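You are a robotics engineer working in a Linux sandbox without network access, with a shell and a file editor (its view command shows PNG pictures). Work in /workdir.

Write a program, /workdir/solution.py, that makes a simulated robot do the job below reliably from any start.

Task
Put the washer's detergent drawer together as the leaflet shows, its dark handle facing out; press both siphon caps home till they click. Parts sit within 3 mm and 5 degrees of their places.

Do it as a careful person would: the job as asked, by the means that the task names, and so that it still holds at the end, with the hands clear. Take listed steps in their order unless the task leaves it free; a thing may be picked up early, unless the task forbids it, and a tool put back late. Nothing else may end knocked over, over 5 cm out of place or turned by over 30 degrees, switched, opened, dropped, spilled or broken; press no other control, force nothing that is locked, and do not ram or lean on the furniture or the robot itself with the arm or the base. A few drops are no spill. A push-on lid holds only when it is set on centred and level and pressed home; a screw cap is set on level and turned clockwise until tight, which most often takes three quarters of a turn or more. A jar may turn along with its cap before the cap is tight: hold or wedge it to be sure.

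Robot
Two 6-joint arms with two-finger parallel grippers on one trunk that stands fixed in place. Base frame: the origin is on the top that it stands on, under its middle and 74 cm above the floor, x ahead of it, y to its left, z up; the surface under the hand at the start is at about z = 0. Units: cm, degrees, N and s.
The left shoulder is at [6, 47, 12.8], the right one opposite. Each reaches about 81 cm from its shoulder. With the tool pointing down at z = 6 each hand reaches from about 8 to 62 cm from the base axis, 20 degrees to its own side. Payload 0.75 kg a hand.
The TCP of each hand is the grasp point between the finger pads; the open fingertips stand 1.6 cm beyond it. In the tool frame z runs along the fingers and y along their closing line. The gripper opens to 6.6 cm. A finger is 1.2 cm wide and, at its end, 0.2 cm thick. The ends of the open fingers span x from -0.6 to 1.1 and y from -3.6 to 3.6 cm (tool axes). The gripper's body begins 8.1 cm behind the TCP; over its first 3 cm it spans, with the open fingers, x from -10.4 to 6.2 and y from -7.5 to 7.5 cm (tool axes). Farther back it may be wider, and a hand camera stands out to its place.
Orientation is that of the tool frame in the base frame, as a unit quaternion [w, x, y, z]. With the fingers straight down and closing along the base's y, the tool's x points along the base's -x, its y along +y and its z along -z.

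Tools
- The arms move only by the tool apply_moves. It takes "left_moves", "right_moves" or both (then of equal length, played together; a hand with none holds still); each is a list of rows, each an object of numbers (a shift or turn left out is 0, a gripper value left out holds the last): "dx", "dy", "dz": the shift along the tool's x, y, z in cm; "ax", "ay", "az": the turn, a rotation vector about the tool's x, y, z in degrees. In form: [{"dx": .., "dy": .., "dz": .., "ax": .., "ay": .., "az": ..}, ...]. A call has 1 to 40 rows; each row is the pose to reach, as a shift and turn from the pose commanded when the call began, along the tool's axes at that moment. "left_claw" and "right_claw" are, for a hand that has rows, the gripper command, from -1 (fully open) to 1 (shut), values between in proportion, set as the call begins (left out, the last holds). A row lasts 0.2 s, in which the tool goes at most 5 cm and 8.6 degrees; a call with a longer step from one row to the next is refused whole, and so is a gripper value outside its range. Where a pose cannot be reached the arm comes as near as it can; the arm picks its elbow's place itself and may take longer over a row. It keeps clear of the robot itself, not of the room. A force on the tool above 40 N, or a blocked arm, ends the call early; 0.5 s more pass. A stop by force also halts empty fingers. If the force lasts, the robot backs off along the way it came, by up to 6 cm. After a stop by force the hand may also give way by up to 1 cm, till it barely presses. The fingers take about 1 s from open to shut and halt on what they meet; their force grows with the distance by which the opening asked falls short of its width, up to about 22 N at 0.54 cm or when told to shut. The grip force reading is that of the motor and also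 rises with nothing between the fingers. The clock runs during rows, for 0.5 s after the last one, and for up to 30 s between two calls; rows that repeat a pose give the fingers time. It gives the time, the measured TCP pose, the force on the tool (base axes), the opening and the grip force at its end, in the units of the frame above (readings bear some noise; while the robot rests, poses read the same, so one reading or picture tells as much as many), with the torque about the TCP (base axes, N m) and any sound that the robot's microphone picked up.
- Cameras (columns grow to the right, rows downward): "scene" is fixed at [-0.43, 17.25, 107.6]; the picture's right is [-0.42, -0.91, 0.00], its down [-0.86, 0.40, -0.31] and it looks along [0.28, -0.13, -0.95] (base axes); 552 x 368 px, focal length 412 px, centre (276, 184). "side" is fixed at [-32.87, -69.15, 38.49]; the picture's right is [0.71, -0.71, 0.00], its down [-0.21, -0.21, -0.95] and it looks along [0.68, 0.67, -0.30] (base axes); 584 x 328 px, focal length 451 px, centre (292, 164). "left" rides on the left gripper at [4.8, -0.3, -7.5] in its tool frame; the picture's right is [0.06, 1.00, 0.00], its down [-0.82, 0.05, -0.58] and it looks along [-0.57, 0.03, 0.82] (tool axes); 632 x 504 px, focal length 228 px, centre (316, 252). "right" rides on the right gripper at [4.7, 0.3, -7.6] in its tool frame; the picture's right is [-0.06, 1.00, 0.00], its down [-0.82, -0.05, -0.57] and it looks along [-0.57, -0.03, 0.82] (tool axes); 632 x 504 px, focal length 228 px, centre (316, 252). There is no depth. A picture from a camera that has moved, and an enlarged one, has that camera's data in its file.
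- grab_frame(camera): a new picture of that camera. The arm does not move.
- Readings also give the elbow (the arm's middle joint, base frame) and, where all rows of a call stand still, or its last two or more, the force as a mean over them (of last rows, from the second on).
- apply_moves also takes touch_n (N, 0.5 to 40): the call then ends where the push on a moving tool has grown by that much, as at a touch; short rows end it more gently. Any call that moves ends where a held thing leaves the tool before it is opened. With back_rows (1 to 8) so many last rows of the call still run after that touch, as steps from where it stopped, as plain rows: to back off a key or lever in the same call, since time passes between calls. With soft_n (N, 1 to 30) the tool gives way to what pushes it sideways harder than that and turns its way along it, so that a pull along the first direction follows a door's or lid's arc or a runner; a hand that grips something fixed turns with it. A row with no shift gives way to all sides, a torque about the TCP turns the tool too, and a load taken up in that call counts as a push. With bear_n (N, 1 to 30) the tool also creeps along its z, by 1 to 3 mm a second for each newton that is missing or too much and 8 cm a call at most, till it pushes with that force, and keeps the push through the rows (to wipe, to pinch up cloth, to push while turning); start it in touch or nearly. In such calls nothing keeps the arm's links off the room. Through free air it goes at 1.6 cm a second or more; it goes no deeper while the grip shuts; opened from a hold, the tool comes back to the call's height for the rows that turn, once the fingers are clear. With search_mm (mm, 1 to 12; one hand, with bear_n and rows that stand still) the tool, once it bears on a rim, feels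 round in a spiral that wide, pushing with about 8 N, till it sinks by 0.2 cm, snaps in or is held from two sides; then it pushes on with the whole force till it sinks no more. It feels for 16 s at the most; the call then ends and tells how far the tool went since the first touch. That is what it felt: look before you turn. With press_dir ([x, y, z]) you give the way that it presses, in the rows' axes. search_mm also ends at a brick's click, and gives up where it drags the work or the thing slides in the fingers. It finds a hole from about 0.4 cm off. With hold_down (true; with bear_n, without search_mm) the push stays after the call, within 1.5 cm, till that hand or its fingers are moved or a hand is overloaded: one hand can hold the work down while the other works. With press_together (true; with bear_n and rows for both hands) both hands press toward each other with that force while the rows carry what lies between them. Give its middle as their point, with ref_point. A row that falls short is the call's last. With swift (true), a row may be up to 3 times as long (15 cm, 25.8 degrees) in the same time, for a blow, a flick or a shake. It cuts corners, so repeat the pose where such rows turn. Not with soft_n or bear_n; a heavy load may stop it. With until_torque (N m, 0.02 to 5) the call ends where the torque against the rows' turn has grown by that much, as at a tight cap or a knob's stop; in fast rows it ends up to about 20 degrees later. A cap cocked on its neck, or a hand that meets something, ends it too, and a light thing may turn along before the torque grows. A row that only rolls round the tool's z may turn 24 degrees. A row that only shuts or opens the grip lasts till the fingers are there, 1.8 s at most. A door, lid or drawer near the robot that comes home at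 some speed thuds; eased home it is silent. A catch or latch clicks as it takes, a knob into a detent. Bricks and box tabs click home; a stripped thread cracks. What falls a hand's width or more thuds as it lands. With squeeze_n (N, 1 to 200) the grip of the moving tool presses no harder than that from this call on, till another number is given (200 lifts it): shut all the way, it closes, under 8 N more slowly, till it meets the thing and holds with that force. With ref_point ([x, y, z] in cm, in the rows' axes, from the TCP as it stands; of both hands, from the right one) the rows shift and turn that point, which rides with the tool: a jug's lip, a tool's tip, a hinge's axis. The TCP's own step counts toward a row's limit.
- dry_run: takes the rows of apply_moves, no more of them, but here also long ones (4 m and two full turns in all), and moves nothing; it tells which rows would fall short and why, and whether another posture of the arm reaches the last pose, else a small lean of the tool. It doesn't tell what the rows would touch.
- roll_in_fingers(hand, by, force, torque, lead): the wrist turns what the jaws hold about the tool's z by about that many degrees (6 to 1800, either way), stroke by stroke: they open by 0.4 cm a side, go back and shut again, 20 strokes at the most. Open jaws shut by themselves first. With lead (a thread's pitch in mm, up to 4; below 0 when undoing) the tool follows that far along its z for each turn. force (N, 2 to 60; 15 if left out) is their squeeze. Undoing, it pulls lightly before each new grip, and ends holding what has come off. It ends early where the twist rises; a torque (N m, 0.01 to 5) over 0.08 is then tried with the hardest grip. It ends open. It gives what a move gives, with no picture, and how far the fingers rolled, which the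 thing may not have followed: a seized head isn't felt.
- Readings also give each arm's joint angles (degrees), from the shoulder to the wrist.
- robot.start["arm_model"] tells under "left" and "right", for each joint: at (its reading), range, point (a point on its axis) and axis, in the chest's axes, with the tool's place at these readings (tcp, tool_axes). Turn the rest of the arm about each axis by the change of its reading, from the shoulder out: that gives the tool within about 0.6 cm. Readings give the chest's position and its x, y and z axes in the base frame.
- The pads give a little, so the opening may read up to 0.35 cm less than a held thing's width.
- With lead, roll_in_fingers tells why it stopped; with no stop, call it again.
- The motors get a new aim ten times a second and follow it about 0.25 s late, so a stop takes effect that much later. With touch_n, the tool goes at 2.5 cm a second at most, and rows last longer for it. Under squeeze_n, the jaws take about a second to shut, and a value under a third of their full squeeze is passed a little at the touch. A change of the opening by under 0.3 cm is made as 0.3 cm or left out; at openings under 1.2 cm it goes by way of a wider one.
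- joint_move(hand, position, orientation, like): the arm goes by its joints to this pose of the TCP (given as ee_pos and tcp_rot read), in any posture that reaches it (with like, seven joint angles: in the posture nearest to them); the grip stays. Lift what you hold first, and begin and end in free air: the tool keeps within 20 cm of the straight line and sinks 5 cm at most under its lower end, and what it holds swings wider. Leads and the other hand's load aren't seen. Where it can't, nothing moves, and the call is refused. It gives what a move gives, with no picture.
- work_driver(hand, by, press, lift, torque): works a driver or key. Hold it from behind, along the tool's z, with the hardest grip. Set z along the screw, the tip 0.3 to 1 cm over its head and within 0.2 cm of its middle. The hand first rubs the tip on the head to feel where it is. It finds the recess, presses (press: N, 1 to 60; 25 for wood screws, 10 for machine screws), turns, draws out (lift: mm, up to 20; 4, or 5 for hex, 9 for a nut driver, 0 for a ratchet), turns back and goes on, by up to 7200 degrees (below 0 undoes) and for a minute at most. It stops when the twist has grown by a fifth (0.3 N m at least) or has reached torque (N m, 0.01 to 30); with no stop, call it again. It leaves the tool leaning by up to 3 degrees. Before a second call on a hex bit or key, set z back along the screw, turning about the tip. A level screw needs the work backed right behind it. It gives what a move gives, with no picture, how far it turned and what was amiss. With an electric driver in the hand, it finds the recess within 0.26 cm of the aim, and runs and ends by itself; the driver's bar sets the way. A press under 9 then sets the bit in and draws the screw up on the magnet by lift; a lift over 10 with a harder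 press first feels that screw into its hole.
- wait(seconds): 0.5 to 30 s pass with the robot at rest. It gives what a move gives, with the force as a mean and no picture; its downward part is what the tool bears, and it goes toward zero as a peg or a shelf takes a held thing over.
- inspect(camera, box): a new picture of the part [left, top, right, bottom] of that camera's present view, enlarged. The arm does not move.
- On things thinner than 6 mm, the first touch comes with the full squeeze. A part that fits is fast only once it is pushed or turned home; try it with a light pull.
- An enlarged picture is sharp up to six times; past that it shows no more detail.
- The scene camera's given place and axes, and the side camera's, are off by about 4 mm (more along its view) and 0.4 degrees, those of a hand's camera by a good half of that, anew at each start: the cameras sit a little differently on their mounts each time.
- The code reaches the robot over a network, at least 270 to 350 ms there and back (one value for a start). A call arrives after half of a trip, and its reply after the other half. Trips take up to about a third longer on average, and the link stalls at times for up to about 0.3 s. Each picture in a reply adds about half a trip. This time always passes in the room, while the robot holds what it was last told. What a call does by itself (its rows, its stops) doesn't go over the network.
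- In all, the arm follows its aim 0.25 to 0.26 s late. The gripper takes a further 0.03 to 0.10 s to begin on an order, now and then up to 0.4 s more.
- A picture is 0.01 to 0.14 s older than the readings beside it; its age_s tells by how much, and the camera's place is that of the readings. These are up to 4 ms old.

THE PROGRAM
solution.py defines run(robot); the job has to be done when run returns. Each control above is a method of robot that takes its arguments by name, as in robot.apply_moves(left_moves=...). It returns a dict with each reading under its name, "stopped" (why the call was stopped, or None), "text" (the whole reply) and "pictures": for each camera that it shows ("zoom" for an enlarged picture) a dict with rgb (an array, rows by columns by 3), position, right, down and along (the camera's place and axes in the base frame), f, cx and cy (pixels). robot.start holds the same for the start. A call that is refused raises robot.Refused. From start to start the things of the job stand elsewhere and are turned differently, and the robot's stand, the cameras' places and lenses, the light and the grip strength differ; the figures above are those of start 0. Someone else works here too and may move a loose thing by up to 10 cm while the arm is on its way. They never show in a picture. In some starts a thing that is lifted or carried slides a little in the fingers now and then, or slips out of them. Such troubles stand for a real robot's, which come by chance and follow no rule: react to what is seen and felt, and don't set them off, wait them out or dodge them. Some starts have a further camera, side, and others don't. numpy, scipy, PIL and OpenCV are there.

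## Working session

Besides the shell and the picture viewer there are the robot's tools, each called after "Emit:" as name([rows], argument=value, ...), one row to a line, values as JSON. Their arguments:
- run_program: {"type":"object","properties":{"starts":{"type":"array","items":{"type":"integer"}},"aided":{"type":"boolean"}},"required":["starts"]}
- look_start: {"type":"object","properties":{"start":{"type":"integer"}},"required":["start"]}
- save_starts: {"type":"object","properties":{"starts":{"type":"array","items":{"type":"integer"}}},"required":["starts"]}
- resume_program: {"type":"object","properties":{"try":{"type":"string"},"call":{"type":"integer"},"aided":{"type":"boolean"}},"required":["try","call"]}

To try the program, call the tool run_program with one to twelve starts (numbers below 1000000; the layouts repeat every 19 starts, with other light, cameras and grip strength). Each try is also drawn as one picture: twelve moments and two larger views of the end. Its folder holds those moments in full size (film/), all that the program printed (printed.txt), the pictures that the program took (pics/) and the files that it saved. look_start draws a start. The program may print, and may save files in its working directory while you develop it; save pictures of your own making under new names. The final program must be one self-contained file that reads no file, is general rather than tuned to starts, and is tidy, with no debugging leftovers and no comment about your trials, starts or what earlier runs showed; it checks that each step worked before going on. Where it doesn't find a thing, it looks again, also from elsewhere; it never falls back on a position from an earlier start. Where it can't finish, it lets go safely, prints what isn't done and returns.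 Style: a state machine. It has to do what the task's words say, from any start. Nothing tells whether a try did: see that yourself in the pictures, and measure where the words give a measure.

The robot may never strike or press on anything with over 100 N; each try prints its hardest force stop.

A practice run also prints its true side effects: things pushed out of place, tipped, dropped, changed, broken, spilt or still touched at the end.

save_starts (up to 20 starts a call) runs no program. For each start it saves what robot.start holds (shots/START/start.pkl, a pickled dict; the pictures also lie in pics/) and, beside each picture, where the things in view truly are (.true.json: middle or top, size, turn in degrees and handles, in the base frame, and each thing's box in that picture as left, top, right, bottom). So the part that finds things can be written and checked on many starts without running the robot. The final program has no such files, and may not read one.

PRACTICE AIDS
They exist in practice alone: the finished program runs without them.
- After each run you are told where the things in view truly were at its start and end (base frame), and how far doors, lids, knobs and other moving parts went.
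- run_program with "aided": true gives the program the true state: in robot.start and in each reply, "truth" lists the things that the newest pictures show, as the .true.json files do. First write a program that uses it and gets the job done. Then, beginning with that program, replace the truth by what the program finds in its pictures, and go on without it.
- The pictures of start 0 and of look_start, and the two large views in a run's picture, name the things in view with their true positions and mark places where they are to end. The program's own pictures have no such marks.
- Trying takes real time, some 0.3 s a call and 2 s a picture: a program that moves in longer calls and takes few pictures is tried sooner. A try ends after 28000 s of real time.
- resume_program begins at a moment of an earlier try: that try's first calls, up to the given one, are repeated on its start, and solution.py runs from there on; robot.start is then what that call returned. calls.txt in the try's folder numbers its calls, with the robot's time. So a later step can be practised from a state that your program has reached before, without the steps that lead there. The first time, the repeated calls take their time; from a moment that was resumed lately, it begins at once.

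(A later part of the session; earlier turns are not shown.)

```bash
cd /workdir; cat dev/p40_room.py dev/p45_hand.py dev/p50_plan.py
```

```text
# ----------------------------------------------------------------------------
# Keeping clear: the arms are balls (x, y, z, radius), the room is boxes
# ----------------------------------------------------------------------------

# A finger's sections: z, half of the spread along x, y beyond the opening, radius.
FINGER = np.array([[1.35, 0.38, 0.08, 0.24], [0.6, 0.55, 0.28, 0.34], [-0.3, 0.75, 0.5, 0.5], [-1.6, 1.05, 0.95, 0.75],
                   [-3.2, 1.4, 1.4, 1.05], [-5.2, 2.0, 1.65, 1.25], [-7.0, 1.3, 1.65, 1.5]])
FINGER_BALLS = 4 * len(FINGER)
PALM = np.array([[x, y, -9.2, 2.4] for x in (-1.0, 1.0) for y in (-6.2, -3.1, 0, 3.1, 6.2)]
                + [[4.7, 0, -8.3, 2.0], [-8.5, -0.8, -12.2, 3.5], [-8.5, 0.8, -12.2, 3.5], [-4.5, 0, -12.5, 2.6],
                   [0, 0, -13, 3.8]])
HAND_BALLS = FINGER_BALLS + len(PALM)
WRIST = np.array([[0, 0, -16.5, 4.0], [0, 0, -20, 4.6]])
LOWER_LINK = np.array([[0, 0, z, r] for z, r in ((0, 5.5), (5, 4.5), (10, 4.2), (15, 4.0), (20, 4.6), (25, 4.6))])
UPPER_LINK = np.array([[0, 0, z, 4.8] for z in (14, 20, 26, 30)])
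FURNITURE = np.array([slab(0, 0, 11, 11, 0, 4.5), block(-50, 2.5, -3, 3, 0, 120)]
                     + [slab(6, y, size, size, 0, top) for y in (-47, 47) for size, top in ((19, 2.5), (12, 8))])


def moved_balls(T, balls):
    return np.c_[carry(T, balls[:, :3]), balls[:, 3]]


@functools.lru_cache(maxsize=64)
def tool_balls(opening):
    fingers = [[sx * x, sy * (y + opening / 2), z, r] for sy in (-1, 1) for z, x, y, r in FINGER for sx in (-1, 1)]
    return np.r_[fingers, PALM, WRIST]


def arm_balls(links, opening):
    """The fingers, the rest of the hand, the wrist and the two links, in that order."""
    base, elbow, _, tool = links
    return np.r_[moved_balls(tool, tool_balls(round(opening, 1))), moved_balls(elbow, LOWER_LINK),
                 moved_balls(base, UPPER_LINK)]


def part_balls(shape, T):
    """Points all over a shape's bounding box."""
    ticks = [np.linspace(lo, hi, 2 + int((hi - lo) / 2.5)) for lo, hi in shape.bounds.T]
    return moved_balls(T, np.array([[*p, 0.0] for p in itertools.product(*ticks)]))


def ball_gap(some, others):
    return float((cdist(some[:, :3], others[:, :3]) - some[:, 3:] - others[:, 3]).min(initial=np.inf))


class Room:
    """What an arm has to keep clear of: (pose, boxes) groups, and the balls of the other arm."""

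    def __init__(self, groups, balls=np.zeros((0, 4))):
        self.groups, self.balls = list(groups), balls
        frames = np.array([inv(T @ pose(box.mean(0)))[:3] for T, boxes in self.groups for box in boxes])
        self.axes, self.origins = frames[:, :, :3].reshape(-1, 3).T, frames[:, :, 3].reshape(-1)
        self.halves = np.array([(box[1] - box[0]) / 2 for _, boxes in self.groups for box in boxes])

    def plus(self, shape, T):
        return Room(self.groups + [(T, shape.boxes)], self.balls)

    def gap(self, balls, table=True):
        """The least distance of these balls from anything."""
        out = np.abs(balls[:, :3] @ self.axes + self.origins).reshape(len(balls), -1, 3) - self.halves
        distance = np.sqrt((np.maximum(out, 0) ** 2).sum(2)) + np.minimum(out.max(2), 0)
        least = min((distance.min(1) - balls[:, 3]).min(), ball_gap(balls, self.balls) - 1.0)
        return min(least, (balls[:, 2] - balls[:, 3]).min()) if table else least

    def clearance(self, links, opening, load=None):
        """The least gap of an arm, with the balls of its load in the tool's frame, from the room and itself."""
        balls = arm_balls(links, opening)
        if load is not None:
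            balls = np.r_[moved_balls(links[3], load), balls]
        rest = len(WRIST) + len(LOWER_LINK) + len(UPPER_LINK)
        own = ball_gap(balls[:-rest - 1], balls[len(WRIST) - rest:-len(UPPER_LINK) - 1])
        own = min(own, ball_gap(balls[:-rest], balls[-len(UPPER_LINK):]))
        return min(self.gap(balls), own + 2.0, KEEP_OUT.gap(balls[-rest - HAND_BALLS:len(WRIST) - rest], table=False) + 0.5)


# The robot lets no hand come this near to the foot of an arm.
KEEP_OUT = Room([(shift(SHOULDER[0], y), [slab(0, 0, 24.5, 31, 0, 9), slab(0, 0, 13, 26, 0, 19)]) for y in (-47, 47)])
# ----------------------------------------------------------------------------
# Moving an arm
# ----------------------------------------------------------------------------

class Trouble(Exception):
    """A step has not worked."""


class Link:
    """The robot and its latest readings. `stops` counts the calls after which it held the pose that it read."""

    def __init__(self, robot):
        self.robot, self.reply, self.clicks, self.stops = robot, robot.start, 0, 0

    def _call(self, control, arguments):
        try:
            reply = getattr(self.robot, control)(**arguments)
        except self.robot.Refused as refusal:
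            raise Trouble(f"{control} was refused: {refusal}") from None
        self.clicks += any(sound in str(reply.get("heard")) for sound in ("snap", "click"))
        return reply

    def act(self, control, **arguments):
        self.reply = self._call(control, arguments)
        self.stops += bool(self.reply["stopped"])
        return self.reply

    def picture(self, camera, box=None):
        if box is None:
            return self._call("grab_frame", dict(camera=camera))["pictures"][camera]
        return self._call("inspect", dict(camera=camera, box=box))["pictures"]["zoom"]


class Friction:
    """By how much the command has to lead each joint, learnt from moves in like postures.

    A `way` tells for each joint where it is heading, from -1 through 0 (at rest) to 1.
    """

    SLACK = np.array([0.15, 1.05, 0.35, 0.2, 0.22, 0.2])

    def __init__(self):
        self.samples = [np.zeros((0, 8))] * 6

    @staticmethod
    def _kinship(a, b):
        apart = cdist(a[:, :6] * LEVERS, b[:, :6] * LEVERS, "sqeuclidean")
        return (0.3 + 0.05 * np.outer(a[:, 6], b[:, 6])) * np.exp(-apart / 9000) + 0.02 * np.exp(-apart / 250)

    def lead(self, q, way):
        lead = way * self.SLACK
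        for j, known in enumerate(self.samples):
            weights = np.linalg.solve(self._kinship(known, known) + 0.025 * np.eye(len(known)), known[:, 7])
            lead[j] += self._kinship(np.r_[q, way[j]][None], known)[0] @ weights
        return lead

    def learn(self, q, way, moved, ahead):
        """A joint that has moved trails its command by its lead; one that has stuck needs at least as much."""
        stuck = (np.abs(moved) < 0.15) & (way * (ahead - self.lead(q, way)) > 0.1)
        for j in np.flatnonzero((np.abs(way) == 1) & ((way * moved > 0.15) | stuck)):
            self.samples[j] = np.r_[self.samples[j][-120:], [[*q, way[j], ahead[j] - way[j] * self.SLACK[j]]]]


class Hand:
    """An arm with soft joints, which is steered by its joint readings.

    `drift` is the calibration's remaining error near the present pose, as last seen by the hand's
    camera. `load` is what it holds, `hold` the grip that it took, and `grip` where the tool now is
    in the load's frame. `mishaps` are the postures in which something has gone wrong.
    """

    STIFFNESS = np.array([43.0, 265.0, 227.0, 10.0, 37.0, 10.0])
    TIPS = np.array([[0, 0, FINGERTIP], [3.0, 0, FINGERTIP], [-3.0, 0, FINGERTIP]])

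    def __init__(self, link, side):
        self.link, self.side = link, side
        self.calibration = Calibration(side, inv(self.reading()) @ told_pose(link.reply["pictures"][side]))
        self.friction, self.drift, self.mishaps = Friction(), np.eye(4), []
        self.command, self.stops = self.joints(), -1
        self.load = self.hold = self.grip = None

    def reading(self):
        w, x, y, z = self.link.reply[f"{self.side}_tcp_rot"]
        return pose(self.link.reply[f"{self.side}_ee_pos"], Rotation.from_quat([x, y, z, w]).as_matrix())

    def joints(self):
        q = joints_for(self.side, self.reading())
        return np.delete(self.link.reply[f"{self.side}_joint angles"], 2) if q is None else q

    def opening(self):
        return self.link.reply[f"{self.side}_opening"]

    def bearing(self):
        """The upward force on the tool, friction in the joints included."""
        return self.link.reply[f"{self.side}_ft_force"][2]

    def links(self, q=None):
        return [self.drift @ T for T in self.calibration.links(self.joints() if q is None else q)]

    def tool(self):
        return self.links()[3]

    def camera(self):
        return self.tool() @ self.calibration.mount()

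    def balls(self):
        return arm_balls(self.links(), self.opening())

    def load_balls(self):
        return None if self.load is None else part_balls(self.load.shape, inv(self.grip))

    def track_load(self):
        if self.load is not None:
            self.load.T = self.tool() @ inv(self.grip)

    def regrip(self, grip):
        """Note where the tool is in the load's frame, as far as flat fingers let that differ from the hold."""
        self.grip = self.hold.T @ from_twist(to_twist(inv(self.hold.T) @ grip) * (1, 0, 1, 0, 1, 0))
        self.track_load()

    def is_closed_on(self, grip):
        return max(0.12, grip.width - 0.5) < self.opening() < grip.width + 0.4

    def is_askew(self):
        return gap(self.grip, self.hold.T)[1] > 15

    def reach(self, T):
        """The readings that put the tool at T, or as near as the arm's length allows."""
        inward = unit((shoulder(self.side) - T[:3, 3]) * (1, 1, 0))
        for short in np.arange(0, 4, 0.1):
            q = self.calibration.readings_for(pose(short * inward) @ inv(self.drift) @ T)
            if q is not None and q[2] > JOINT_LOW[2] and headroom(q) > -10:
                return np.clip(q, JOINT_LOW - 3, COMMAND_HIGH)
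        raise Trouble(f"the {self.side} arm cannot reach its aim")

    def set_command(self, q):
        """Tell the arm outright where to be, near where it is. Rows only tell it how to move on from there."""
        T = chain(self.side, q)[3]
        x, y, z, w = Rotation.from_matrix(T[:3, :3]).as_quat().tolist()
        with contextlib.suppress(Trouble):
            self.link.act("joint_move", hand=self.side, position=T[:3, 3].tolist(), orientation=[w, x, y, z],
                          like=np.insert(q, 2, 0.0).tolist())
        self.command, self.stops = q, self.link.stops

    def send(self, aims, pace=1.0, rests=0, **options):
        """Lead the joints through these commands, at a fraction of the top speed."""
        if self.stops < self.link.stops:
            self.set_command(self.joints())
        path, last = [], self.command
        for aim in np.minimum(np.reshape(aims, (-1, 6)), COMMAND_HIGH):
            count = math.ceil(max(1e-6, np.abs(aim - last) @ LEVERS / (6.0 * pace)))
            while True:
                leg = [last + (aim - last) * k / count for k in range(count + 1)]
                steps = [gap(a, b) for a, b in itertools.pairwise(chain(self.side, q)[3] for q in leg)]
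                if (np.max(steps, 0) <= np.array([4.5, 8.0]) * pace).all():
                    break
                count += 1
            path, last = path + leg[1:], aim
        path += [last] * rests
        # A call's rows must turn by less than half a turn in all.
        for first in range(0, len(path), 25):
            self._send_rows(path[first:first + 25], options)

    def _send_rows(self, path, options):
        back = inv(chain(self.side, self.command)[3])
        twists = [to_twist(back @ chain(self.side, q)[3]) for q in path]
        rows = [dict(zip(("dx", "dy", "dz", "ax", "ay", "az"), map(float, np.r_[v[:3], np.degrees(v[3:])])))
                for v in twists]
        reply = self.link.act("apply_moves", **{f"{self.side}_moves": rows}, **options)
        self.command = path[-1]
        self.track_load()
        if reply["stopped"]:
            raise Trouble(f"the {self.side} arm was stopped: {reply['stopped']}")
        if any(key.startswith(f"{self.side} hand") for key in reply):
            self.set_command(self.joints())
            if gap(self.reading(), chain(self.side, path[-1])[3])[0] > 4:
                raise Trouble(f"the {self.side} arm has fallen short")

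    def _follow(self, line, since, pace, rests, learn=False):
        """Lead the joints through these readings, to the last of which they come from `since`."""
        before, way = self.joints(), np.clip((line[-1] - since) / 0.15, -1, 1)
        lead = self.friction.lead(line[-1], way)
        self.send([q + lead for q in line], pace, rests)
        if learn:
            self.friction.learn(self.joints(), way, self.joints() - before, self.command - self.joints())

    def travel(self, route):
        """Go through free air by these joint readings."""
        self.drift = np.eye(4)
        self._follow(route, ([self.joints()] + route)[-2], 0.85 if self.load is None else 0.6, 2, len(route) == 1)

    def step(self, T, pace=0.5, rests=0, learn=False):
        """One straight move to T, good to a few mm."""
        start = self.tool()
        twist = to_twist(inv(start) @ T)
        count = math.ceil(max(1e-6, np.linalg.norm(twist[:3]) / 1.5, np.linalg.norm(twist[3:]) / 0.1))
        line = [self.reach(start @ from_twist(twist * k / count)) for k in range(1, count + 1)]
        self._follow(line, self.joints(), pace, rests, learn)

    def approach(self, T, way=-UP):
        """Ease up to T along `way`. With every joint coming from a known side, that is good to about a mm."""
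        before, q = self.reach(pose(-0.6 * way) @ T), self.reach(T)
        run = np.copysign(np.maximum(np.abs(q - before), 0.1 + 0.12 / LEVERS), q - before)
        self._follow([q - run], self.joints(), 0.4, 1, True)
        self._follow([q - t * run for t in (0.8, 0.55, 0.35, 0.18, 0.07, 0)], q - run, 0.4, 1, True)

    def miss(self, T, points=TIPS):
        """How far points of the tool's frame are from where T would put them: sideways, and upward."""
        off = carry(self.tool(), points) - carry(T, points)
        return np.linalg.norm(off[:, :2], axis=1).max(), off[:, 2].mean()

    def settle(self, T, within, points=TIPS, way=-UP, tries=7):
        """Approach T till the points are `within` cm of their places sideways, and nearly so in height."""
        for count in range(tries):
            self.approach(T, way)
            aside, above = self.miss(T, points)
            if aside <= within * (1 + 0.15 * count) and abs(above) <= 0.25:
                return
        if aside > 0.5 or abs(above) > 0.5:
            raise Trouble(f"the {self.side} hand does not get to its aim")

    def push(self, force):
        """Press with the fingertips, by bending the soft joints as that force (N) would."""
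        def tip(joints):
            return carry(self.links(joints)[3], self.TIPS[0]) / 100

        q = self.joints()
        torque = np.array([(tip(q + nudge) - tip(q)) @ force / math.radians(0.01) for nudge in 0.01 * np.eye(6)])
        bend = np.degrees(torque / self.STIFFNESS)
        self.send([q + self.friction.lead(q, np.clip(bend / 0.3, -1, 1)) + bend], pace=0.15, rests=1)

    def open(self, width):
        self.load = self.hold = self.grip = None
        self.send([], rests=1, **{f"{self.side}_claw": max(-1.0, 1 - 2 * width / FULL_OPENING)})

    def shut(self):
        self.send([], rests=2, **{f"{self.side}_claw": 1.0})
# ----------------------------------------------------------------------------
# Planning: ways through free air, grips, and places to look from
# ----------------------------------------------------------------------------

MARGIN = 2.0
STAND_OFF = 6.0
PAST_FINGERS = unit((-0.2, 0, 1))
Move = collections.namedtuple("Move", "cost thing hand grip start end purpose")


def plan_route(hand, room, goal, rng, margin=MARGIN):
    """Joint readings that lead the arm to `goal` clear of the room, or None."""
    start, opening, load = hand.joints(), hand.opening(), hand.load_balls()

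    def clearance(q):
        return room.clearance(hand.calibration.links(q), opening, load)

    ends = [(q, clearance(q)) for q in (start, goal)]
    if ends[1][1] < 0:
        return None

    def is_free(q):
        need = min([margin] + [c + 0.15 * np.abs(q - end) @ LEVERS for end, c in ends])
        return clearance(q) >= need - 0.3

    def passable(route):
        points = [a + (b - a) * t for a, b in itertools.pairwise([start] + route)
                  for t in np.linspace(0, 1, 2 + int(np.abs(b - a) @ LEVERS / 2.5))]
        return all(is_free(points[i]) for i in rng.permutation(len(points)))

    def raised(q, rise):
        higher = hand.calibration.readings_for(shift(z=rise) @ hand.calibration.links(q)[3])
        return q if higher is None else higher

    if passable([goal]):
        return [goal]
    for count in range(600):
        if count % 2:
            vias = np.array([start, goal]) - (0, count / 15, 0, 0, 0, 0)
        else:
            level = max(hand.calibration.links(q)[3][2, 3] for q in (start, goal)) + rng.uniform(0, 3 + count / 20)
            vias = np.array([raised(q, level - hand.calibration.links(q)[3][2, 3]) for q in (start, goal)])
        vias += rng.uniform(0, count / 12) * rng.normal(size=(2, 6)) * (0.4, 0.3, 0.6, 0.5, 0.5, 1.0)
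        route = [*np.clip(vias, JOINT_LOW + 3, JOINT_HIGH - 3), goal]
        if passable(route):
            return next(r for r in (route[1:], route[::2], route) if passable(r))
    return None


def strain(hand, room, T, opening, least=0.1):
    """How awkward a tool pose is for a hand; infinite where it cannot be taken."""
    q = hand.calibration.readings_for(T)
    if q is None or headroom(q) < 1.5 or q[2] < JOINT_LOW[2] + 6:
        return math.inf
    if room.clearance(hand.calibration.links(q), opening) < least:
        return math.inf
    shy = sum(2.5 * math.exp(-(np.abs(q - mishap) @ LEVERS / 20) ** 2) for mishap in hand.mishaps)
    return float(ramp(headroom(q), 8, 2) + ramp(q[2], 50, 26) + ramp(q[4], 35, 14) + shy)


def stood_off(T, distance=STAND_OFF):
    return T @ shift(z=-distance)


def viewpoints(hand, room, middle, rng, fault, distances=(19, 28), leans=(0, 60), margin=MARGIN):
    """Joint readings, best first, for the hand's camera to look at a point; `fault(q, eye)` rates them."""
    lens, found = hand.calibration.mount()[:3, 3], []
    for _ in range(1500):
        attitude = tool_down(rng.uniform(0, 360), rng.uniform(*leans)) @ turn("z", rng.uniform(0, 360))
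        T = pose(middle) @ attitude @ pose(-rng.uniform(*distances) * PAST_FINGERS - lens)
        cost = strain(hand, room, T, FULL_OPENING, margin)
        if cost < math.inf:
            q = hand.calibration.readings_for(T)
            found.append((cost + fault(q, carry(T, lens)) + abs(q[3]) / 150 + abs(q[5]) / 300, q))
    return [q for cost, q in sorted(found, key=lambda item: item[0])[:8] if cost < math.inf]


def behind_balls(eye, points, balls):
    """Which points these balls hide from an eye."""
    way, to_balls = points - eye, balls[:, :3] - eye
    length = np.linalg.norm(way, axis=1)
    along = to_balls @ (way / length[:, None]).T
    nearest = np.clip(along, 0, length)
    return ((to_balls ** 2).sum(1)[:, None] - 2 * along * nearest + nearest ** 2 < (balls[:, 3:] + 0.35) ** 2).any(0)


def grip_strain(hand, room, T, opening, rise):
    """The strain of coming to a tool pose, and of rising from it with a load."""
    if T[2, 2] > -0.45 or abs(T[2, 1]) > 0.3:
        return math.inf
    cost = (angle_between(T[:3, 2], -UP) / 40) ** 2 + 12 * abs(T[2, 1])
    for weight, place, least in ((1, T, 0.1), (0.3, stood_off(T), 0.6), (0.3, shift(z=rise) @ T, 0.1)):
        cost += weight * strain(hand, room, place, opening, least)
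        if cost == math.inf:
            break
    return cost


def swivelled(thing, T, angle):
    middle = carry(T, thing.shape.middle)
    return pose(middle) @ turn("z", angle) @ pose(-middle) @ T


def holds(hands, room, thing, T, among=None, swivels=(0,), rise=3.0, letting_go=False):
    """For each (hand, grip) that suits a thing at T: the cost, and the thing's like pose for that grip."""
    swivels = [angle for angle in swivels
               if angle == 0 or room.gap(part_balls(thing.shape, swivelled(thing, T, angle)), table=False) > 0.3]
    likes = [(abs(angle) / 10, swivelled(thing, T, angle) @ twin) for angle in swivels for twin in thing.twins]
    room, found = room.plus(thing.shape, T), {}
    for hand, grip in itertools.product(hands, thing.grips) if among is None else among:
        opening = grip.loose if letting_go else grip.wide
        costs = [extra + grip_strain(hand, room, like @ grip.T, opening, rise) for extra, like in likes]
        if min(costs) < math.inf:
            found[hand, grip] = min(costs), likes[int(np.argmin(costs))][1]
    return found


def seat_holds(hands, room, part, drawer_pose, among=None):
    """The holds with which a part can be set into the drawer."""
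    seat = shift(z=part.let_go) @ drawer_pose @ part.seat
    found = holds(hands, room, part, seat, among, rise=part.hurdles[0] + 1.5 - part.let_go, letting_go=True)
    return {key: (cost, shift(z=-part.let_go) @ T) for key, (cost, T) in found.items()}


def least_cost(found):
    return min((cost for cost, _ in found.values()), default=math.inf)


def cheapest(moves):
    return min((move for move in moves if move), key=lambda move: move.cost, default=None)


def best_move(thing, picks, places, purpose):
    return cheapest(Move(picks[key][0] + places[key][0], thing, *key, picks[key][1], places[key][1], purpose)
                    for key in picks if key in places)


def plan_parking(hands, room, part, picks, seats, rng, keep_off=None):
    """A move of a part to a free spot from which it can go on into its seat, if `seats` has any."""
    moves, rest = [], part.rest if part.stands else np.eye(4)
    for _ in range(2000):
        place = shift(rng.uniform(12, 52), rng.uniform(-38, 38)) @ turn("z", rng.uniform(0, 360)) @ rest
        balls = part_balls(part.shape, place)
        if room.gap(balls, table=False) < 3.0 or (keep_off is not None and ball_gap(balls, keep_off) < 12):
            continue
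        onward = best_move(part, holds(hands, room, part, place, seats), seats, "seat")
        first = (onward or not seats) and best_move(part, picks, holds(hands, room, part, place, picks), "park")
        if first:
            way = np.linalg.norm(place[:3, 3] - part.T[:3, 3])
            moves.append(first._replace(cost=first.cost + (onward.cost if onward else 0) + 1.5 + way / 40))
        if len(moves) == 15:
            break
    return cheapest(moves)


def pickings(world, part):
    """The holds with which a part can be taken, or the one with which it is held."""
    hand = world.hand_with(part)
    if hand:
        return {(hand, hand.hold): (0.0, part.T)}
    return holds(world.hands, world.room(part), part, part.T, swivels=part.swivels)


def seating_cost(world, room, drawer_pose, usable):
    """How awkward it is to set parts into the drawer, each with the holds that are usable for it."""
    cost = 0.0
    for part, among in usable.items():
        if cost < math.inf:
            cost += least_cost(seat_holds(world.hands, room.plus(world.drawer.shape, drawer_pose), part, drawer_pose, among))
    return cost


def plan_shove(world, parts, rng):
    """A slide of the drawer, short if it can be, after which these parts can be set in."""
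    hands, drawer = [hand for hand in world.hands if hand.load is None], world.drawer
    room = world.room(drawer)
    picks = holds(hands, room, drawer, drawer.T, rise=0)
    usable = {part: None if part.stands else pickings(world, part) or None for part in parts}
    floor = min(1.0, room.gap(part_balls(drawer.shape, drawer.T), table=False))
    moves = []
    for count in range(600):
        far = 1.0 if count < 300 else 2.5
        heading, distance, angle = rng.uniform(0, 360), 4.2 * far * math.sqrt(rng.random()), rng.uniform(-26, 26) * far
        step = distance * turn("z", heading)[:3, 0]
        way = [pose(t * step) @ swivelled(drawer, drawer.T, t * angle) for t in (0.33, 0.66, 1)]
        if any(room.gap(part_balls(drawer.shape, T), table=False) < floor for T in way):
            continue
        moved, turned = gap(world.drawer_at_first @ pose(drawer.shape.middle), way[-1] @ pose(drawer.shape.middle))
        cost = abs(angle) / 15 + 10 * ramp(max(moved / 5, turned / 30), 0.85, 1.2) + seating_cost(world, room, way[-1], usable)
        move = cost < math.inf and best_move(drawer, picks, holds(hands, room, drawer, way[-1], picks, rise=0), "shove")
        if move:
            moves.append(move._replace(cost=0.5 * move.cost + cost))
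        if len(moves) == 15 or (moves and count == 299):
            break
    return cheapest(moves)


def plan_move(world, part, rng):
    """The next move on the way to seating a part, or None if there is none."""
    hands, room, picks = world.hands, world.room(part), pickings(world, part)
    if not picks:
        return plan_clearing(world, part, rng)
    if any(hand.load is part and hand.is_askew() for hand in hands):
        return plan_parking(hands, room, part, picks, {}, rng)
    seats = seat_holds(hands, room, part, world.drawer.T)
    best = best_move(part, picks, seats, "seat")
    if seats and part.stands and not (best and best.cost < least_cost(seats) + 3.0):
        best = cheapest([best, plan_parking(hands, room, part, picks, seats, rng)])
    to_come = [other for other in world.parts if not other.seated]
    return best or plan_shove(world, to_come, rng) or plan_shove(world, [part], rng)


def plan_clearing(world, part, rng):
    """A move of another part that keeps the hands from getting at this one."""
    hands = world.hands
    for other in world.parts:
        if other is not part and other.stands and not other.seated and other.T is not None:
            if holds(hands, world.room(part, other), part, part.T, swivels=part.swivels):
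                room, picks = world.room(other), pickings(world, other)
                seats = seat_holds(hands, room, other, world.drawer.T)
                return plan_parking(hands, room, other, picks, seats, rng, part_balls(part.shape, part.T))
    return None
```

```bash
cd /workdir; cat dev/p60_world.py dev/p70_skills.py
```

```text
# ----------------------------------------------------------------------------
# What is known of the table, and the looks that keep it up to date
# ----------------------------------------------------------------------------

NEAREST_WALL = 59.5


def globe(middle, radius):
    """Points that span a ball."""
    return middle + radius * np.r_[np.eye(3), -np.eye(3), unit(list(itertools.product((-1, 1), repeat=3)))]


class World:
    """The hands, and the things where they were last seen."""

    def __init__(self, robot):
        self.link = Link(robot)
        self.hands = [Hand(self.link, side) for side in SIDE]
        self.drawer, self.leaflet, self.holder, self.parts = make_drawer(), make_leaflet(), make_holder(), make_parts()
        self.things = [self.leaflet, self.drawer, self.holder] + self.parts
        self.gate = next(part for part in self.parts if part.name == "gate")
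        self.lenses = {name: View(picture) for name, picture in robot.start["pictures"].items()}
        self.gains = {"scene": white_balance(self.lenses["scene"].rgb)}
        self.side_wall, self.drawer_at_first = NEAREST_WALL, None

    def other(self, hand):
        return next(other for other in self.hands if other is not hand)

    def hand_with(self, thing):
        return next((hand for hand in self.hands if hand.load is thing), None)

    def known(self, *but):
        return [thing for thing in self.things if thing.T is not None and thing not in but]

    def room(self, *but, beside=None):
        """The room without these things and what the hands hold; with the other arm, if it is for the hand `beside`."""
        held = [hand.load for hand in self.hands]
        groups = [(np.eye(4), [*FURNITURE, block(-50, 150, self.side_wall, 99, -9, 150)])]
        groups += [(thing.T, thing.shape.boxes) for thing in self.known(*but, *held)]
        if self.leaflet.T is not None:
            groups.append((self.leaflet.T @ inv(self.leaflet.rest), [block(-21, 21, LEAFLET_DEPTH - 4, 40, 0, 26)]))
            wall = self.leaflet.T[0, 3] + LEAFLET_DEPTH
            groups.append((np.eye(4), [block(wall, wall + 20, -99, 99, -9, 150)]))
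        if beside is None:
            return Room(groups)
        other = self.other(beside)
        if other.load is not None:
            groups.append((other.load.T, other.load.shape.boxes))
        return Room(groups, other.balls())

    def view(self, hand=None, around=None):
        """A picture from a hand's camera or else the scene's, enlarged around these points if any are given."""
        name = hand.side if hand else "scene"
        lens, box = self.lenses[name], None
        if around is not None:
            c = carry(inv(hand.camera() if hand else lens.told), around)
            u = np.clip(lens.project(c), 0, lens.size)
            part = max((np.ptp(u, axis=0) / lens.size).max(), 1 / 6, lens.f / max(c[:, 2].mean(), 1.0) / 40)
            if part < 0.9:
                corner = np.clip((u.min(0) + u.max(0) - part * lens.size) / 2, 0, (1 - part) * lens.size)
                box = [int(round(v)) for v in (*corner, *(corner + part * lens.size))]
        picture = self.link.picture(name, box)
        view = View(picture, Node(hand.camera()) if hand else None, self.gains.get(name, 1.0))
        view.blind = self._arms_in(view, hand)
        return view

    def _arms_in(self, view, own):
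        """Where the arms hide the table. The fingers' outline is taken from their dark paint."""
        height, width = view.blind.shape
        eye, grid = view.camera.T[:3, 3], np.stack(np.meshgrid(np.arange(1.5, width, 4), np.arange(1.5, height, 4)), -1)
        far = eye + 200 * view.rays(grid.reshape(-1, 2))
        fingers = np.concatenate([hand.balls()[:FINGER_BALLS] + (0, 0, 0, 0.25) for hand in self.hands])
        arms = np.concatenate([hand.balls()[FINGER_BALLS:] for hand in self.hands if hand is not own])
        arms, fingers = (cv2.resize(behind_balls(eye, far, balls).reshape(grid.shape[:2]).astype(np.float32), (width, height))
                         for balls in (arms, fingers))
        dark = cv2.morphologyEx((likeness(view.soft, "dark") > 0.6).astype(np.float32), cv2.MORPH_OPEN, np.ones((3, 3)))
        return np.maximum(arms, fingers * cv2.dilate(dark, np.ones((5, 5))))

    def find_side_wall(self, hand):
        """Look where the wood of the table ends beside a hand."""
        view, ys = self.view(hand), np.arange(NEAREST_WALL - 3, 80, 0.2)
        strip = np.array([[[x, y, 0.0] for y in ys] for x in hand.tool()[0, 3] + np.arange(-8.0, 2.0)])
        wood = view.sample(1 - likeness(view.soft, "grey"), view.pixels(strip)).mean(0) > 0.5
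        self.side_wall = max(NEAREST_WALL, ys[np.argmin(wood[:-1].tolist() + [False])] - 0.5)

    def put(self, thing, T):
        """Note a thing's pose. The holder of the plates is where the gate stands."""
        if thing is self.gate and not thing.lifted:
            self.holder.T = None if T is None else T @ inv(thing.rest)
        thing.T = T

    def join(self, part):
        """A seated part is from then on seen as a piece of the drawer."""
        part.seated, part.T = True, None
        self.drawer.shape = Assembly(self.drawer.body, [(some.shape, some.seat) for some in self.parts if some.seated])

    def confirm(self, thing, T, hand=None, doubtful=True):
        """Look closely at whether a thing rests near T, and if so keep its exact pose."""
        was = thing.T
        view = self.view(hand, globe(carry(T, thing.shape.middle), thing.radius + 1.5))
        reach = 0.6 + thing.radius / 20
        for attempt in range(2):
            self.put(thing, T)
            starts = [[(thing, T @ move)] for move in [np.eye(4), *thing.lookalikes]]
            quality, _ = best_fit([(view, thing)], starts, lambda: [table_tie(thing)], self.known(), reach,
                                  1.0 if doubtful else 0.75)
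            shown = Edges(view, thing, self.known()).search(4).open.sum() / max(1, len(Edges(view, thing).p))
            if quality > (GOOD_FIT if attempt else 0.72) and shown > 0.3:
                self.put(thing, thing.T)
                return True
            T = thing.T if quality > GOOD_FIT or not doubtful else next(iter(self.guesses(thing, view)), T)
        self.put(thing, was)
        return False

    def guesses(self, thing, view):
        """Likely poses of a thing, where there is room for it. The dividers stand in the holder's outer slots."""
        found = Silhouette(view, thing, self.known(self.holder)).guesses()
        if thing.shape.colour == "grey" and self.holder.T is not None:
            found = [self.holder.T @ shift(y=y) @ thing.rest for y in (-HOLDER_PITCH, HOLDER_PITCH)] + found
        others = [other for other in self.known(thing, self.holder) if other is not self.leaflet]
        room = self.room(thing, self.holder)
        return [T for T in found if thing is self.leaflet or (room.gap(part_balls(thing.shape, T), table=False) > -1.5 and all(
            np.linalg.norm(carry(T, thing.shape.middle) - other.middle()) > 1.5 for other in others))]

    def seek(self, thing, view, hand=None):
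        """Look for a thing anywhere in a view."""
        guesses = self.guesses(thing, view)
        if thing is self.leaflet and guesses:
            thing.T = guesses[0]
            return True
        thing.examined = False
        return any(self.confirm(thing, T, hand) for T in guesses)

    def scene_views(self, whole, near, radius):
        """Ever more trouble to find a thing: near where it was, in the whole picture, and bit by bit."""
        if near is not None:
            yield self.view(around=globe(near, radius + 8))
        yield whole
        for x, y in itertools.product((28, 8, 48), (22, -22, 0, -42, 42)):
            yield self.view(around=globe(np.array([x, y, 2.0]), 15))

    def survey(self, wanted=()):
        """Check with the scene camera where everything is, `wanted` things closely. Returns what it cannot find."""
        view = self.view()
        loose = [part for part in self.parts if not part.seated and not self.hand_with(part)]
        lost = {}
        for thing in [self.drawer, self.leaflet] + sorted(loose, key=lambda part: (part.shape.colour == "grey", -part.radius)):
            if thing.T is None:
                lost[thing] = None
            elif thing is not self.leaflet:
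                rate = Silhouette(view, thing, self.known(self.holder)).rate(place_of(thing, thing.T)[None])[0]
                if (thing in wanted or rate < 0.2) and not self.confirm(thing, thing.T, doubtful=False):
                    lost[thing] = thing.middle()
        for thing in lost:
            if thing is not self.drawer:
                self.put(thing, None)
        missing = []
        for thing, near in lost.items():
            if thing.shape.colour == "grey" and self.holder.T is not None:
                near = self.holder.middle()
            if not any(self.seek(thing, some) for some in self.scene_views(view, near, thing.radius)):
                missing.append(thing)
        return missing
# ----------------------------------------------------------------------------
# What the hands can do
# ----------------------------------------------------------------------------

PRESS_GRIPS = top_grips(shift(z=CAP_LENGTH + 0.5), 0.0, (0, 12, 24, 36))
RIM_POINTS = np.array([[x, y, RIM] for x in (-8.5, 0, 8.5) for y in (-10, -3.3, 3.3, 10) if x or abs(y) == 10])


def height(part, place):
    """How far the highest foot of a part is above a place."""
    return carry(inv(place) @ part.T, part.feet)[:, 2].max()


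class Skills:
    """Single steps of the job. Each checks its result and raises Trouble if that is wrong."""

    def __init__(self, world):
        self.world, self.rng = world, np.random.default_rng(0)

    def home(self, hand):
        return pose((26, -47 * SIDE[hand.side], 27)) @ tool_down(0)

    def go(self, hand, goals, margin=MARGIN):
        """Take the arm through free air to the first of these joint readings that it can get to."""
        room = self.world.room(beside=hand)
        for least, goal in itertools.product((margin, margin / 2), goals):
            route = None if goal is None else plan_route(hand, room, goal, self.rng, least)
            if route:
                return hand.travel(route)
        raise Trouble(f"the {hand.side} arm finds no free way")

    def go_to(self, hand, T):
        self.go(hand, [hand.calibration.readings_for(T)])

    def is_home(self, hand):
        return gap(hand.tool(), self.home(hand))[0] < 6

    def go_home(self, *hands):
        for hand in hands or self.world.hands:
            if not self.is_home(hand):
                self.go_to(hand, self.home(hand))

    def sight(self, hand, view):
        """Take over where a view's camera has turned out to be."""
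        hand.drift = view.camera.T @ inv(hand.calibration.camera(hand.joints()))
        hand.track_load()

    def calibrate(self, hand):
        """Learn how the arm truly stands, from looks at the drawer in varied postures."""
        world, calibration, drawer = self.world, hand.calibration, self.world.drawer
        for _ in range(10):
            margin = 2.5 if len(calibration.sightings) > 1 else 5.0
            fault = lambda q, eye: -0.4 * np.linalg.slogdet(calibration.doubt(q))[1]
            self.go(hand, viewpoints(hand, world.room(beside=hand), drawer.middle(), self.rng, fault,
                                     (24, 34), (0, 45), margin), margin)
            view = world.view(hand, globe(drawer.middle(), drawer.radius + margin))
            if hand.side not in world.gains:
                world.gains[hand.side] = white_balance(view.rgb)
                view = world.view(hand, globe(drawer.middle(), drawer.radius + margin))
            q, told = hand.joints(), view.camera.T
            errors = [np.zeros(6), *self.rng.multivariate_normal(np.zeros(6), calibration.doubt(q), 14)]
            quality, covariance = best_fit([(view, drawer)], [[(view.camera, told @ from_twist(e))] for e in errors],
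                                           lambda: [Tie(view.camera, 2, 5)], world.known(), 2.4, 0.85)
            if quality > 0.7:
                calibration.learn(q, view.camera.T, covariance)
            if calibration.is_done():
                return
        raise Trouble(f"the {hand.side} camera does not see the drawer well")

    def search(self, thing):
        """Look for a thing all over the table with the hands' cameras."""
        world = self.world
        for hand in world.hands:
            for x, y in ((30, 5), (20, 30), (45, 25), (50, 0), (8, 12)):
                spot = np.array([x, -SIDE[hand.side] * y, 0.0])
                goals = viewpoints(hand, world.room(beside=hand), spot, self.rng, lambda q, eye: 0, (28, 42), (0, 40), 6.0)
                if goals:
                    self.go(hand, goals, 6.0)
                    if world.seek(thing, world.view(hand), hand):
                        return True
            self.go_home(hand)
        return False

    def look(self, hands, thing, around=None):
        """Find a thing that rests on the table, and the hands relative to it. Returns their views."""
        world, was = self.world, thing.T
        views = [world.view(hand, globe(thing.middle(), thing.radius + 2.0) if around is None else around) for hand in hands]
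        quality = refit(views, thing, world.known())
        if quality < (GOOD_FIT if gap(was, thing.T)[0] > 0.5 else UNTOLD - 0.05):
            thing.T = was
            raise Trouble(f"the {thing.name} is not where it was")
        world.put(thing, thing.T)
        for hand, view in zip(hands, views):
            self.sight(hand, view)
        return views

    def examine(self, part):
        """Find out which way round a part lies, by a look at either of its two telling sides."""
        world, options = self.world, []
        others = world.known(part)

        def fault(q, eye):
            costs = []
            for T in (part.T, part.T @ part.face.backward):
                spots = carry(T, part.face.spots)
                angle = angle_between(eye - spots.mean(0), T[:3, :3] @ part.face.normal)
                costs.append(math.inf if angle > 64 else angle / 20 + 10 * (1 - in_sight(eye, spots, others).mean()))
            return min(costs)

        for hand in sorted(world.hands, key=lambda hand: SIDE[hand.side] * part.T[1, 3]):
            goals = viewpoints(hand, world.room(beside=hand), part.middle(), self.rng, fault, (19, 34), (25, 65))
            for _ in range(2 if goals else 0):
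                self.go(hand, goals)
                verdict = facing(self.look([hand], part)[0], part, others)
                if verdict:
                    part.T, part.examined = part.T if verdict > 0 else part.T @ part.face.backward, True
                    return
                goals = goals[3:] or goals
            self.go_home(hand)
        raise Trouble(f"cannot see which way round the {part.name} lies")

    def take(self, move):
        """Grip a thing on the table."""
        hand, thing, grip = move.hand, move.thing, move.grip
        like = inv(thing.T) @ move.start
        self.go_home(self.world.other(hand))
        hand.open(grip.wide)
        self.go_to(hand, stood_off(move.start @ grip.T))
        self.look([hand], thing)
        hand.step(stood_off(thing.T @ like @ grip.T, 2.5), rests=1, learn=True)
        self.look([hand], thing)
        self.close_on(move, thing.T @ like)

    def close_on(self, move, T):
        """Bring the open fingers around the thing of a move, which is at T, and shut them."""
        hand, grip, aim = move.hand, move.grip, T @ move.grip.T
        hand.settle(aim, 0.15, way=aim[:3, 2], tries=4)
        tool = hand.tool()
        hand.shut()
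        if not hand.is_closed_on(grip):
            raise Trouble(f"the fingers have not closed on the {move.thing.name}")
        hand.load, hand.hold = move.thing, grip
        hand.regrip(inv(T) @ tool)

    def lift(self, hand):
        """Raise the held part straight up, out of whatever it stands in."""
        drawer, balls = self.world.drawer, moved_balls(hand.tool(), hand.load_balls())
        at_drawer = Room([(drawer.T, [drawer.shape.bounds])]).gap(balls, table=False) < 0.5
        rise = (8.0 if at_drawer else 4.2) - balls[:, 2].min()
        hand.load.lifted = True
        if rise > 0:
            hand.step(shift(z=rise) @ hand.tool(), pace=0.3, rests=1)

    def let_go(self, hand):
        hand.open(hand.hold.loose)
        hand.step(stood_off(hand.tool(), 2.0), pace=0.3)
        hand.step(stood_off(hand.tool(), STAND_OFF - 2.0), rests=1)

    def touch_down(self, move):
        """Set the held part on the table, which also rights it between the fingers."""
        hand = move.hand
        grip = hand.hold.T if hand.is_askew() else hand.grip
        T = move.end @ grip
        sunk = -moved_balls(T, hand.load_balls())[:, 2].min()
        self.go_to(hand, shift(z=3.5 + sunk) @ T)
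        hand.settle(shift(z=0.8 + sunk) @ T, 0.25, tries=3)
        hand.step(shift(z=-0.15) @ T, pace=0.08, rests=2)
        hand.regrip(grip)

    def put_away(self, hand):
        """Leave the held part on a free spot of the table."""
        world, part = self.world, hand.load
        move = plan_parking([hand], world.room(), part, pickings(world, part), {}, self.rng)
        if move is None:
            raise Trouble(f"there is no room for the {part.name}")
        self.touch_down(move)
        self.let_go(hand)

    def post_watcher(self, hand, seat):
        """Have the other hand watch, from the side, how the held part meets the drawer."""
        world, part, watcher = self.world, hand.load, self.world.other(hand)
        places = [shift(z=height) @ seat for height in (part.let_go, part.hurdles[0] + 0.5)]
        poses = [place @ hand.grip for place in places]
        arms = [arm_balls(hand.links(hand.reach(T)), FULL_OPENING / 2) for T in poses + [stood_off(poses[0])]]
        room = world.room(beside=watcher)
        room = Room(room.groups, np.concatenate([room.balls, *arms]))
        clouds = [carry(place, part.shape.corners) for place in places] + [carry(world.drawer.T, RIM_POINTS)]
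        others, across, lens = world.known(part), poses[0][:3, 1], world.lenses[watcher.side]
        middle = np.concatenate(clouds[:2]).mean(0)

        def fault(q, eye):
            links, cost = watcher.calibration.links(q), 0.0
            fingers = arm_balls(links, FULL_OPENING)[:FINGER_BALLS]
            for weight, points, arm in zip((3, 7, 3), clouds, (arms[0], arms[1], arms[1])):
                pixels = lens.project(carry(inv(links[3] @ watcher.calibration.mount()), points))
                seen = ((pixels > 15) & (pixels < lens.size - 15)).all(1) & ~behind_balls(eye, points, np.r_[arm, fingers])
                cost += weight * (1 - (seen & in_sight(eye, points + 0.2 * unit(eye - points), others)).mean())
            way = eye - middle
            cost += 8 * ramp(abs(unit(way) @ across), 0.55, 0.1) - 2 * abs(unit(way) @ across)
            return cost + abs(angle_between(way, UP) - 50) / 25 + np.linalg.norm(way) / 14

        watcher.open(FULL_OPENING)
        self.go(watcher, viewpoints(watcher, room, middle, self.rng, fault, (19, 36), (25, 70)))

    def watch(self, hand, part):
        """Both hands' views of a part at the drawer, which also tell where the hands and the drawer are."""
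        world = self.world
        around = np.r_[globe(part.middle(), part.radius + 1.5), globe(carry(world.drawer.T, part.seat[:3, 3]), 9.0)]
        return self.look([hand, world.other(hand)], world.drawer, around)

    def observe(self, hand):
        """Find how the held part stands to the drawer. While little of it shows, it is taken to be where it was."""
        world, part = self.world, hand.load
        hand.regrip(hand.grip)
        views = self.watch(hand, part)
        quality = refit_held(views, part, hand.tool(), hand.hold, world.known())
        if quality < GOOD_FIT:
            hand.track_load()
            if quality < BAD_FIT:
                raise Trouble(f"the {part.name} is not to be seen")
            return
        ties = [Tie(view.camera, 0.1, 0.15) for view in views] + [held_tie(part, hand.hold, views[0].camera)]
        fit([(view, thing) for view in views for thing in (part, world.drawer)], ties, world.known(), 0.15)
        hand.grip = inv(part.T) @ views[0].camera.T @ inv(hand.calibration.mount())
        for some, view in zip((hand, world.other(hand)), views):
            self.sight(some, view)

    def lower(self, hand, place, level, end):
        """Lower the held part, which is aimed at a level above a place, to the height `end` or till it meets resistance."""
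        free = hand.bearing()

        def blocked():
            return hand.bearing() > free + 7 or height(hand.load, place) > level + 0.9

        while height(hand.load, place) > end + 0.15:
            level -= float(np.clip(height(hand.load, place) - end, 0.2, 1.2))
            hand.step(shift(z=level) @ place @ hand.grip, pace=0.08, rests=2)
            if blocked():
                hand.send([], rests=6)
                if blocked():
                    break
        return level

    def line_up(self, hand, like, hurdle, misses):
        """Hold the part just over a hurdle, as exactly as the arm can; returns the place that it is over."""
        world, part = self.world, hand.load
        hand.approach(shift(z=hurdle + 1.2) @ world.drawer.T @ like @ hand.grip)
        self.observe(hand)
        if hand.is_askew():
            raise Trouble(f"the {part.name} has turned in the fingers")
        aside = carry(turn("z", 137 * misses), (0.015 * max(misses - 2, 0), 0, 0))
        place = world.drawer.T @ pose(aside) @ part.bias @ like
        hand.settle(shift(z=hurdle + 0.5) @ place @ hand.grip, 0.05 + 0.005 * part.radius, carry(inv(hand.grip), part.feet))
        return place

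    def insert(self, move):
        """Set the held part into the drawer, lining it up anew wherever it catches."""
        hand, part = move.hand, move.thing
        like = inv(self.world.drawer.T) @ move.end
        self.go_to(hand, shift(z=part.hurdles[0] + 3.0) @ move.end @ hand.grip)
        self.post_watcher(hand, move.end)
        self.observe(hand)
        hurdle, misses = part.hurdles[0], 0
        while misses < 10:
            place = self.line_up(hand, like, hurdle, misses)
            level = self.lower(hand, place, hurdle + 0.5, max(hurdle - 0.7, part.let_go - 0.2))
            self.observe(hand)
            ahead = [h for h in part.hurdles if h < hurdle - 0.5]
            end = ahead[0] + 1.6 if ahead else part.let_go - 0.2
            if end + 0.4 < height(part, place) < hurdle - 0.25:
                self.lower(hand, self.world.drawer.T @ like, level, end)
                self.observe(hand)
            reached = height(part, place)
            if reached < part.let_go + 0.25:
                return
            if ahead and reached < end + 0.5:
                hurdle = ahead[0]
            else:
                hurdle, misses = max([reached] + [h for h in part.hurdles if h < reached + 1.8]), misses + 1
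        raise Trouble(f"the {part.name} does not go in")

    def release(self, move):
        """Let go of a part in the drawer; tells whether it sits in its place."""
        world, part = self.world, move.thing
        like = min((part.seat @ twin for twin in part.twins), key=lambda T: gap(world.drawer.T @ T, part.T)[1])
        self.let_go(move.hand)
        part.T = world.drawer.T @ like
        views = self.watch(move.hand, part)
        part.T = seat = world.drawer.T @ like
        quality = refit_seated(views, part, world.known())
        if quality < BAD_FIT:
            raise Trouble(f"the {part.name} is not in the drawer")
        return quality < GOOD_FIT or height(part, seat) < 0.3

    def retake(self, move):
        """Grip a part again that has been let go of in the drawer."""
        move.hand.step(stood_off(move.thing.T @ move.grip.T, 2.5), rests=1)
        self.close_on(move, move.thing.T)

    def press(self, cap):
        """Press a cap down with the shut fingertips, ever harder till it clicks."""
        world, seat = self.world, self.world.drawer.T @ cap.seat
        options = holds(world.hands, world.room(), cap, seat, itertools.product(world.hands, PRESS_GRIPS), letting_go=True)
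        if not options:
            raise Trouble(f"no hand reaches the top of the {cap.name}")
        (hand, grip), (_, like) = min(options.items(), key=lambda item: item[1][0])
        over_cap, clicks = inv(world.drawer.T) @ like @ grip.T, world.link.clicks
        self.go_home(world.other(hand))
        hand.shut()
        self.go_to(hand, shift(z=3.0) @ world.drawer.T @ over_cap)
        self.look([hand], world.drawer)
        T = world.drawer.T @ over_cap
        hand.settle(T, 0.15, hand.TIPS[:1], tries=4)
        hand.step(shift(z=-0.8) @ T, pace=0.08, rests=2)
        for force in (8, 12, 16, 20, 25, 30):
            if world.link.clicks == clicks:
                hand.push(-force * UP)
        hand.step(shift(z=3.0) @ T, pace=0.3, rests=1)

    def shove(self, move):
        """Slide the held drawer over the table."""
        hand = move.hand
        for _ in range(2):
            hand.step(shift(z=0.1) @ move.end @ hand.grip, pace=0.15, rests=1)
        self.let_go(hand)
        self.world.put(move.thing, move.end)

    def get_clear(self, hand):
        """Draw a hand straight back from whatever it is near, with its part if it still has one."""
        if isinstance(hand.load, Part):
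            hand.shut()
            if hand.is_closed_on(hand.hold):
                return self.lift(hand)
            hand.load.T = None
        hand.open(min(FULL_OPENING, hand.opening() + 1.0))
        if self.world.room(beside=hand).clearance(hand.links(), hand.opening()) < 2.5:
            hand.step(stood_off(hand.tool(), 4.0), pace=0.3, rests=1)
```

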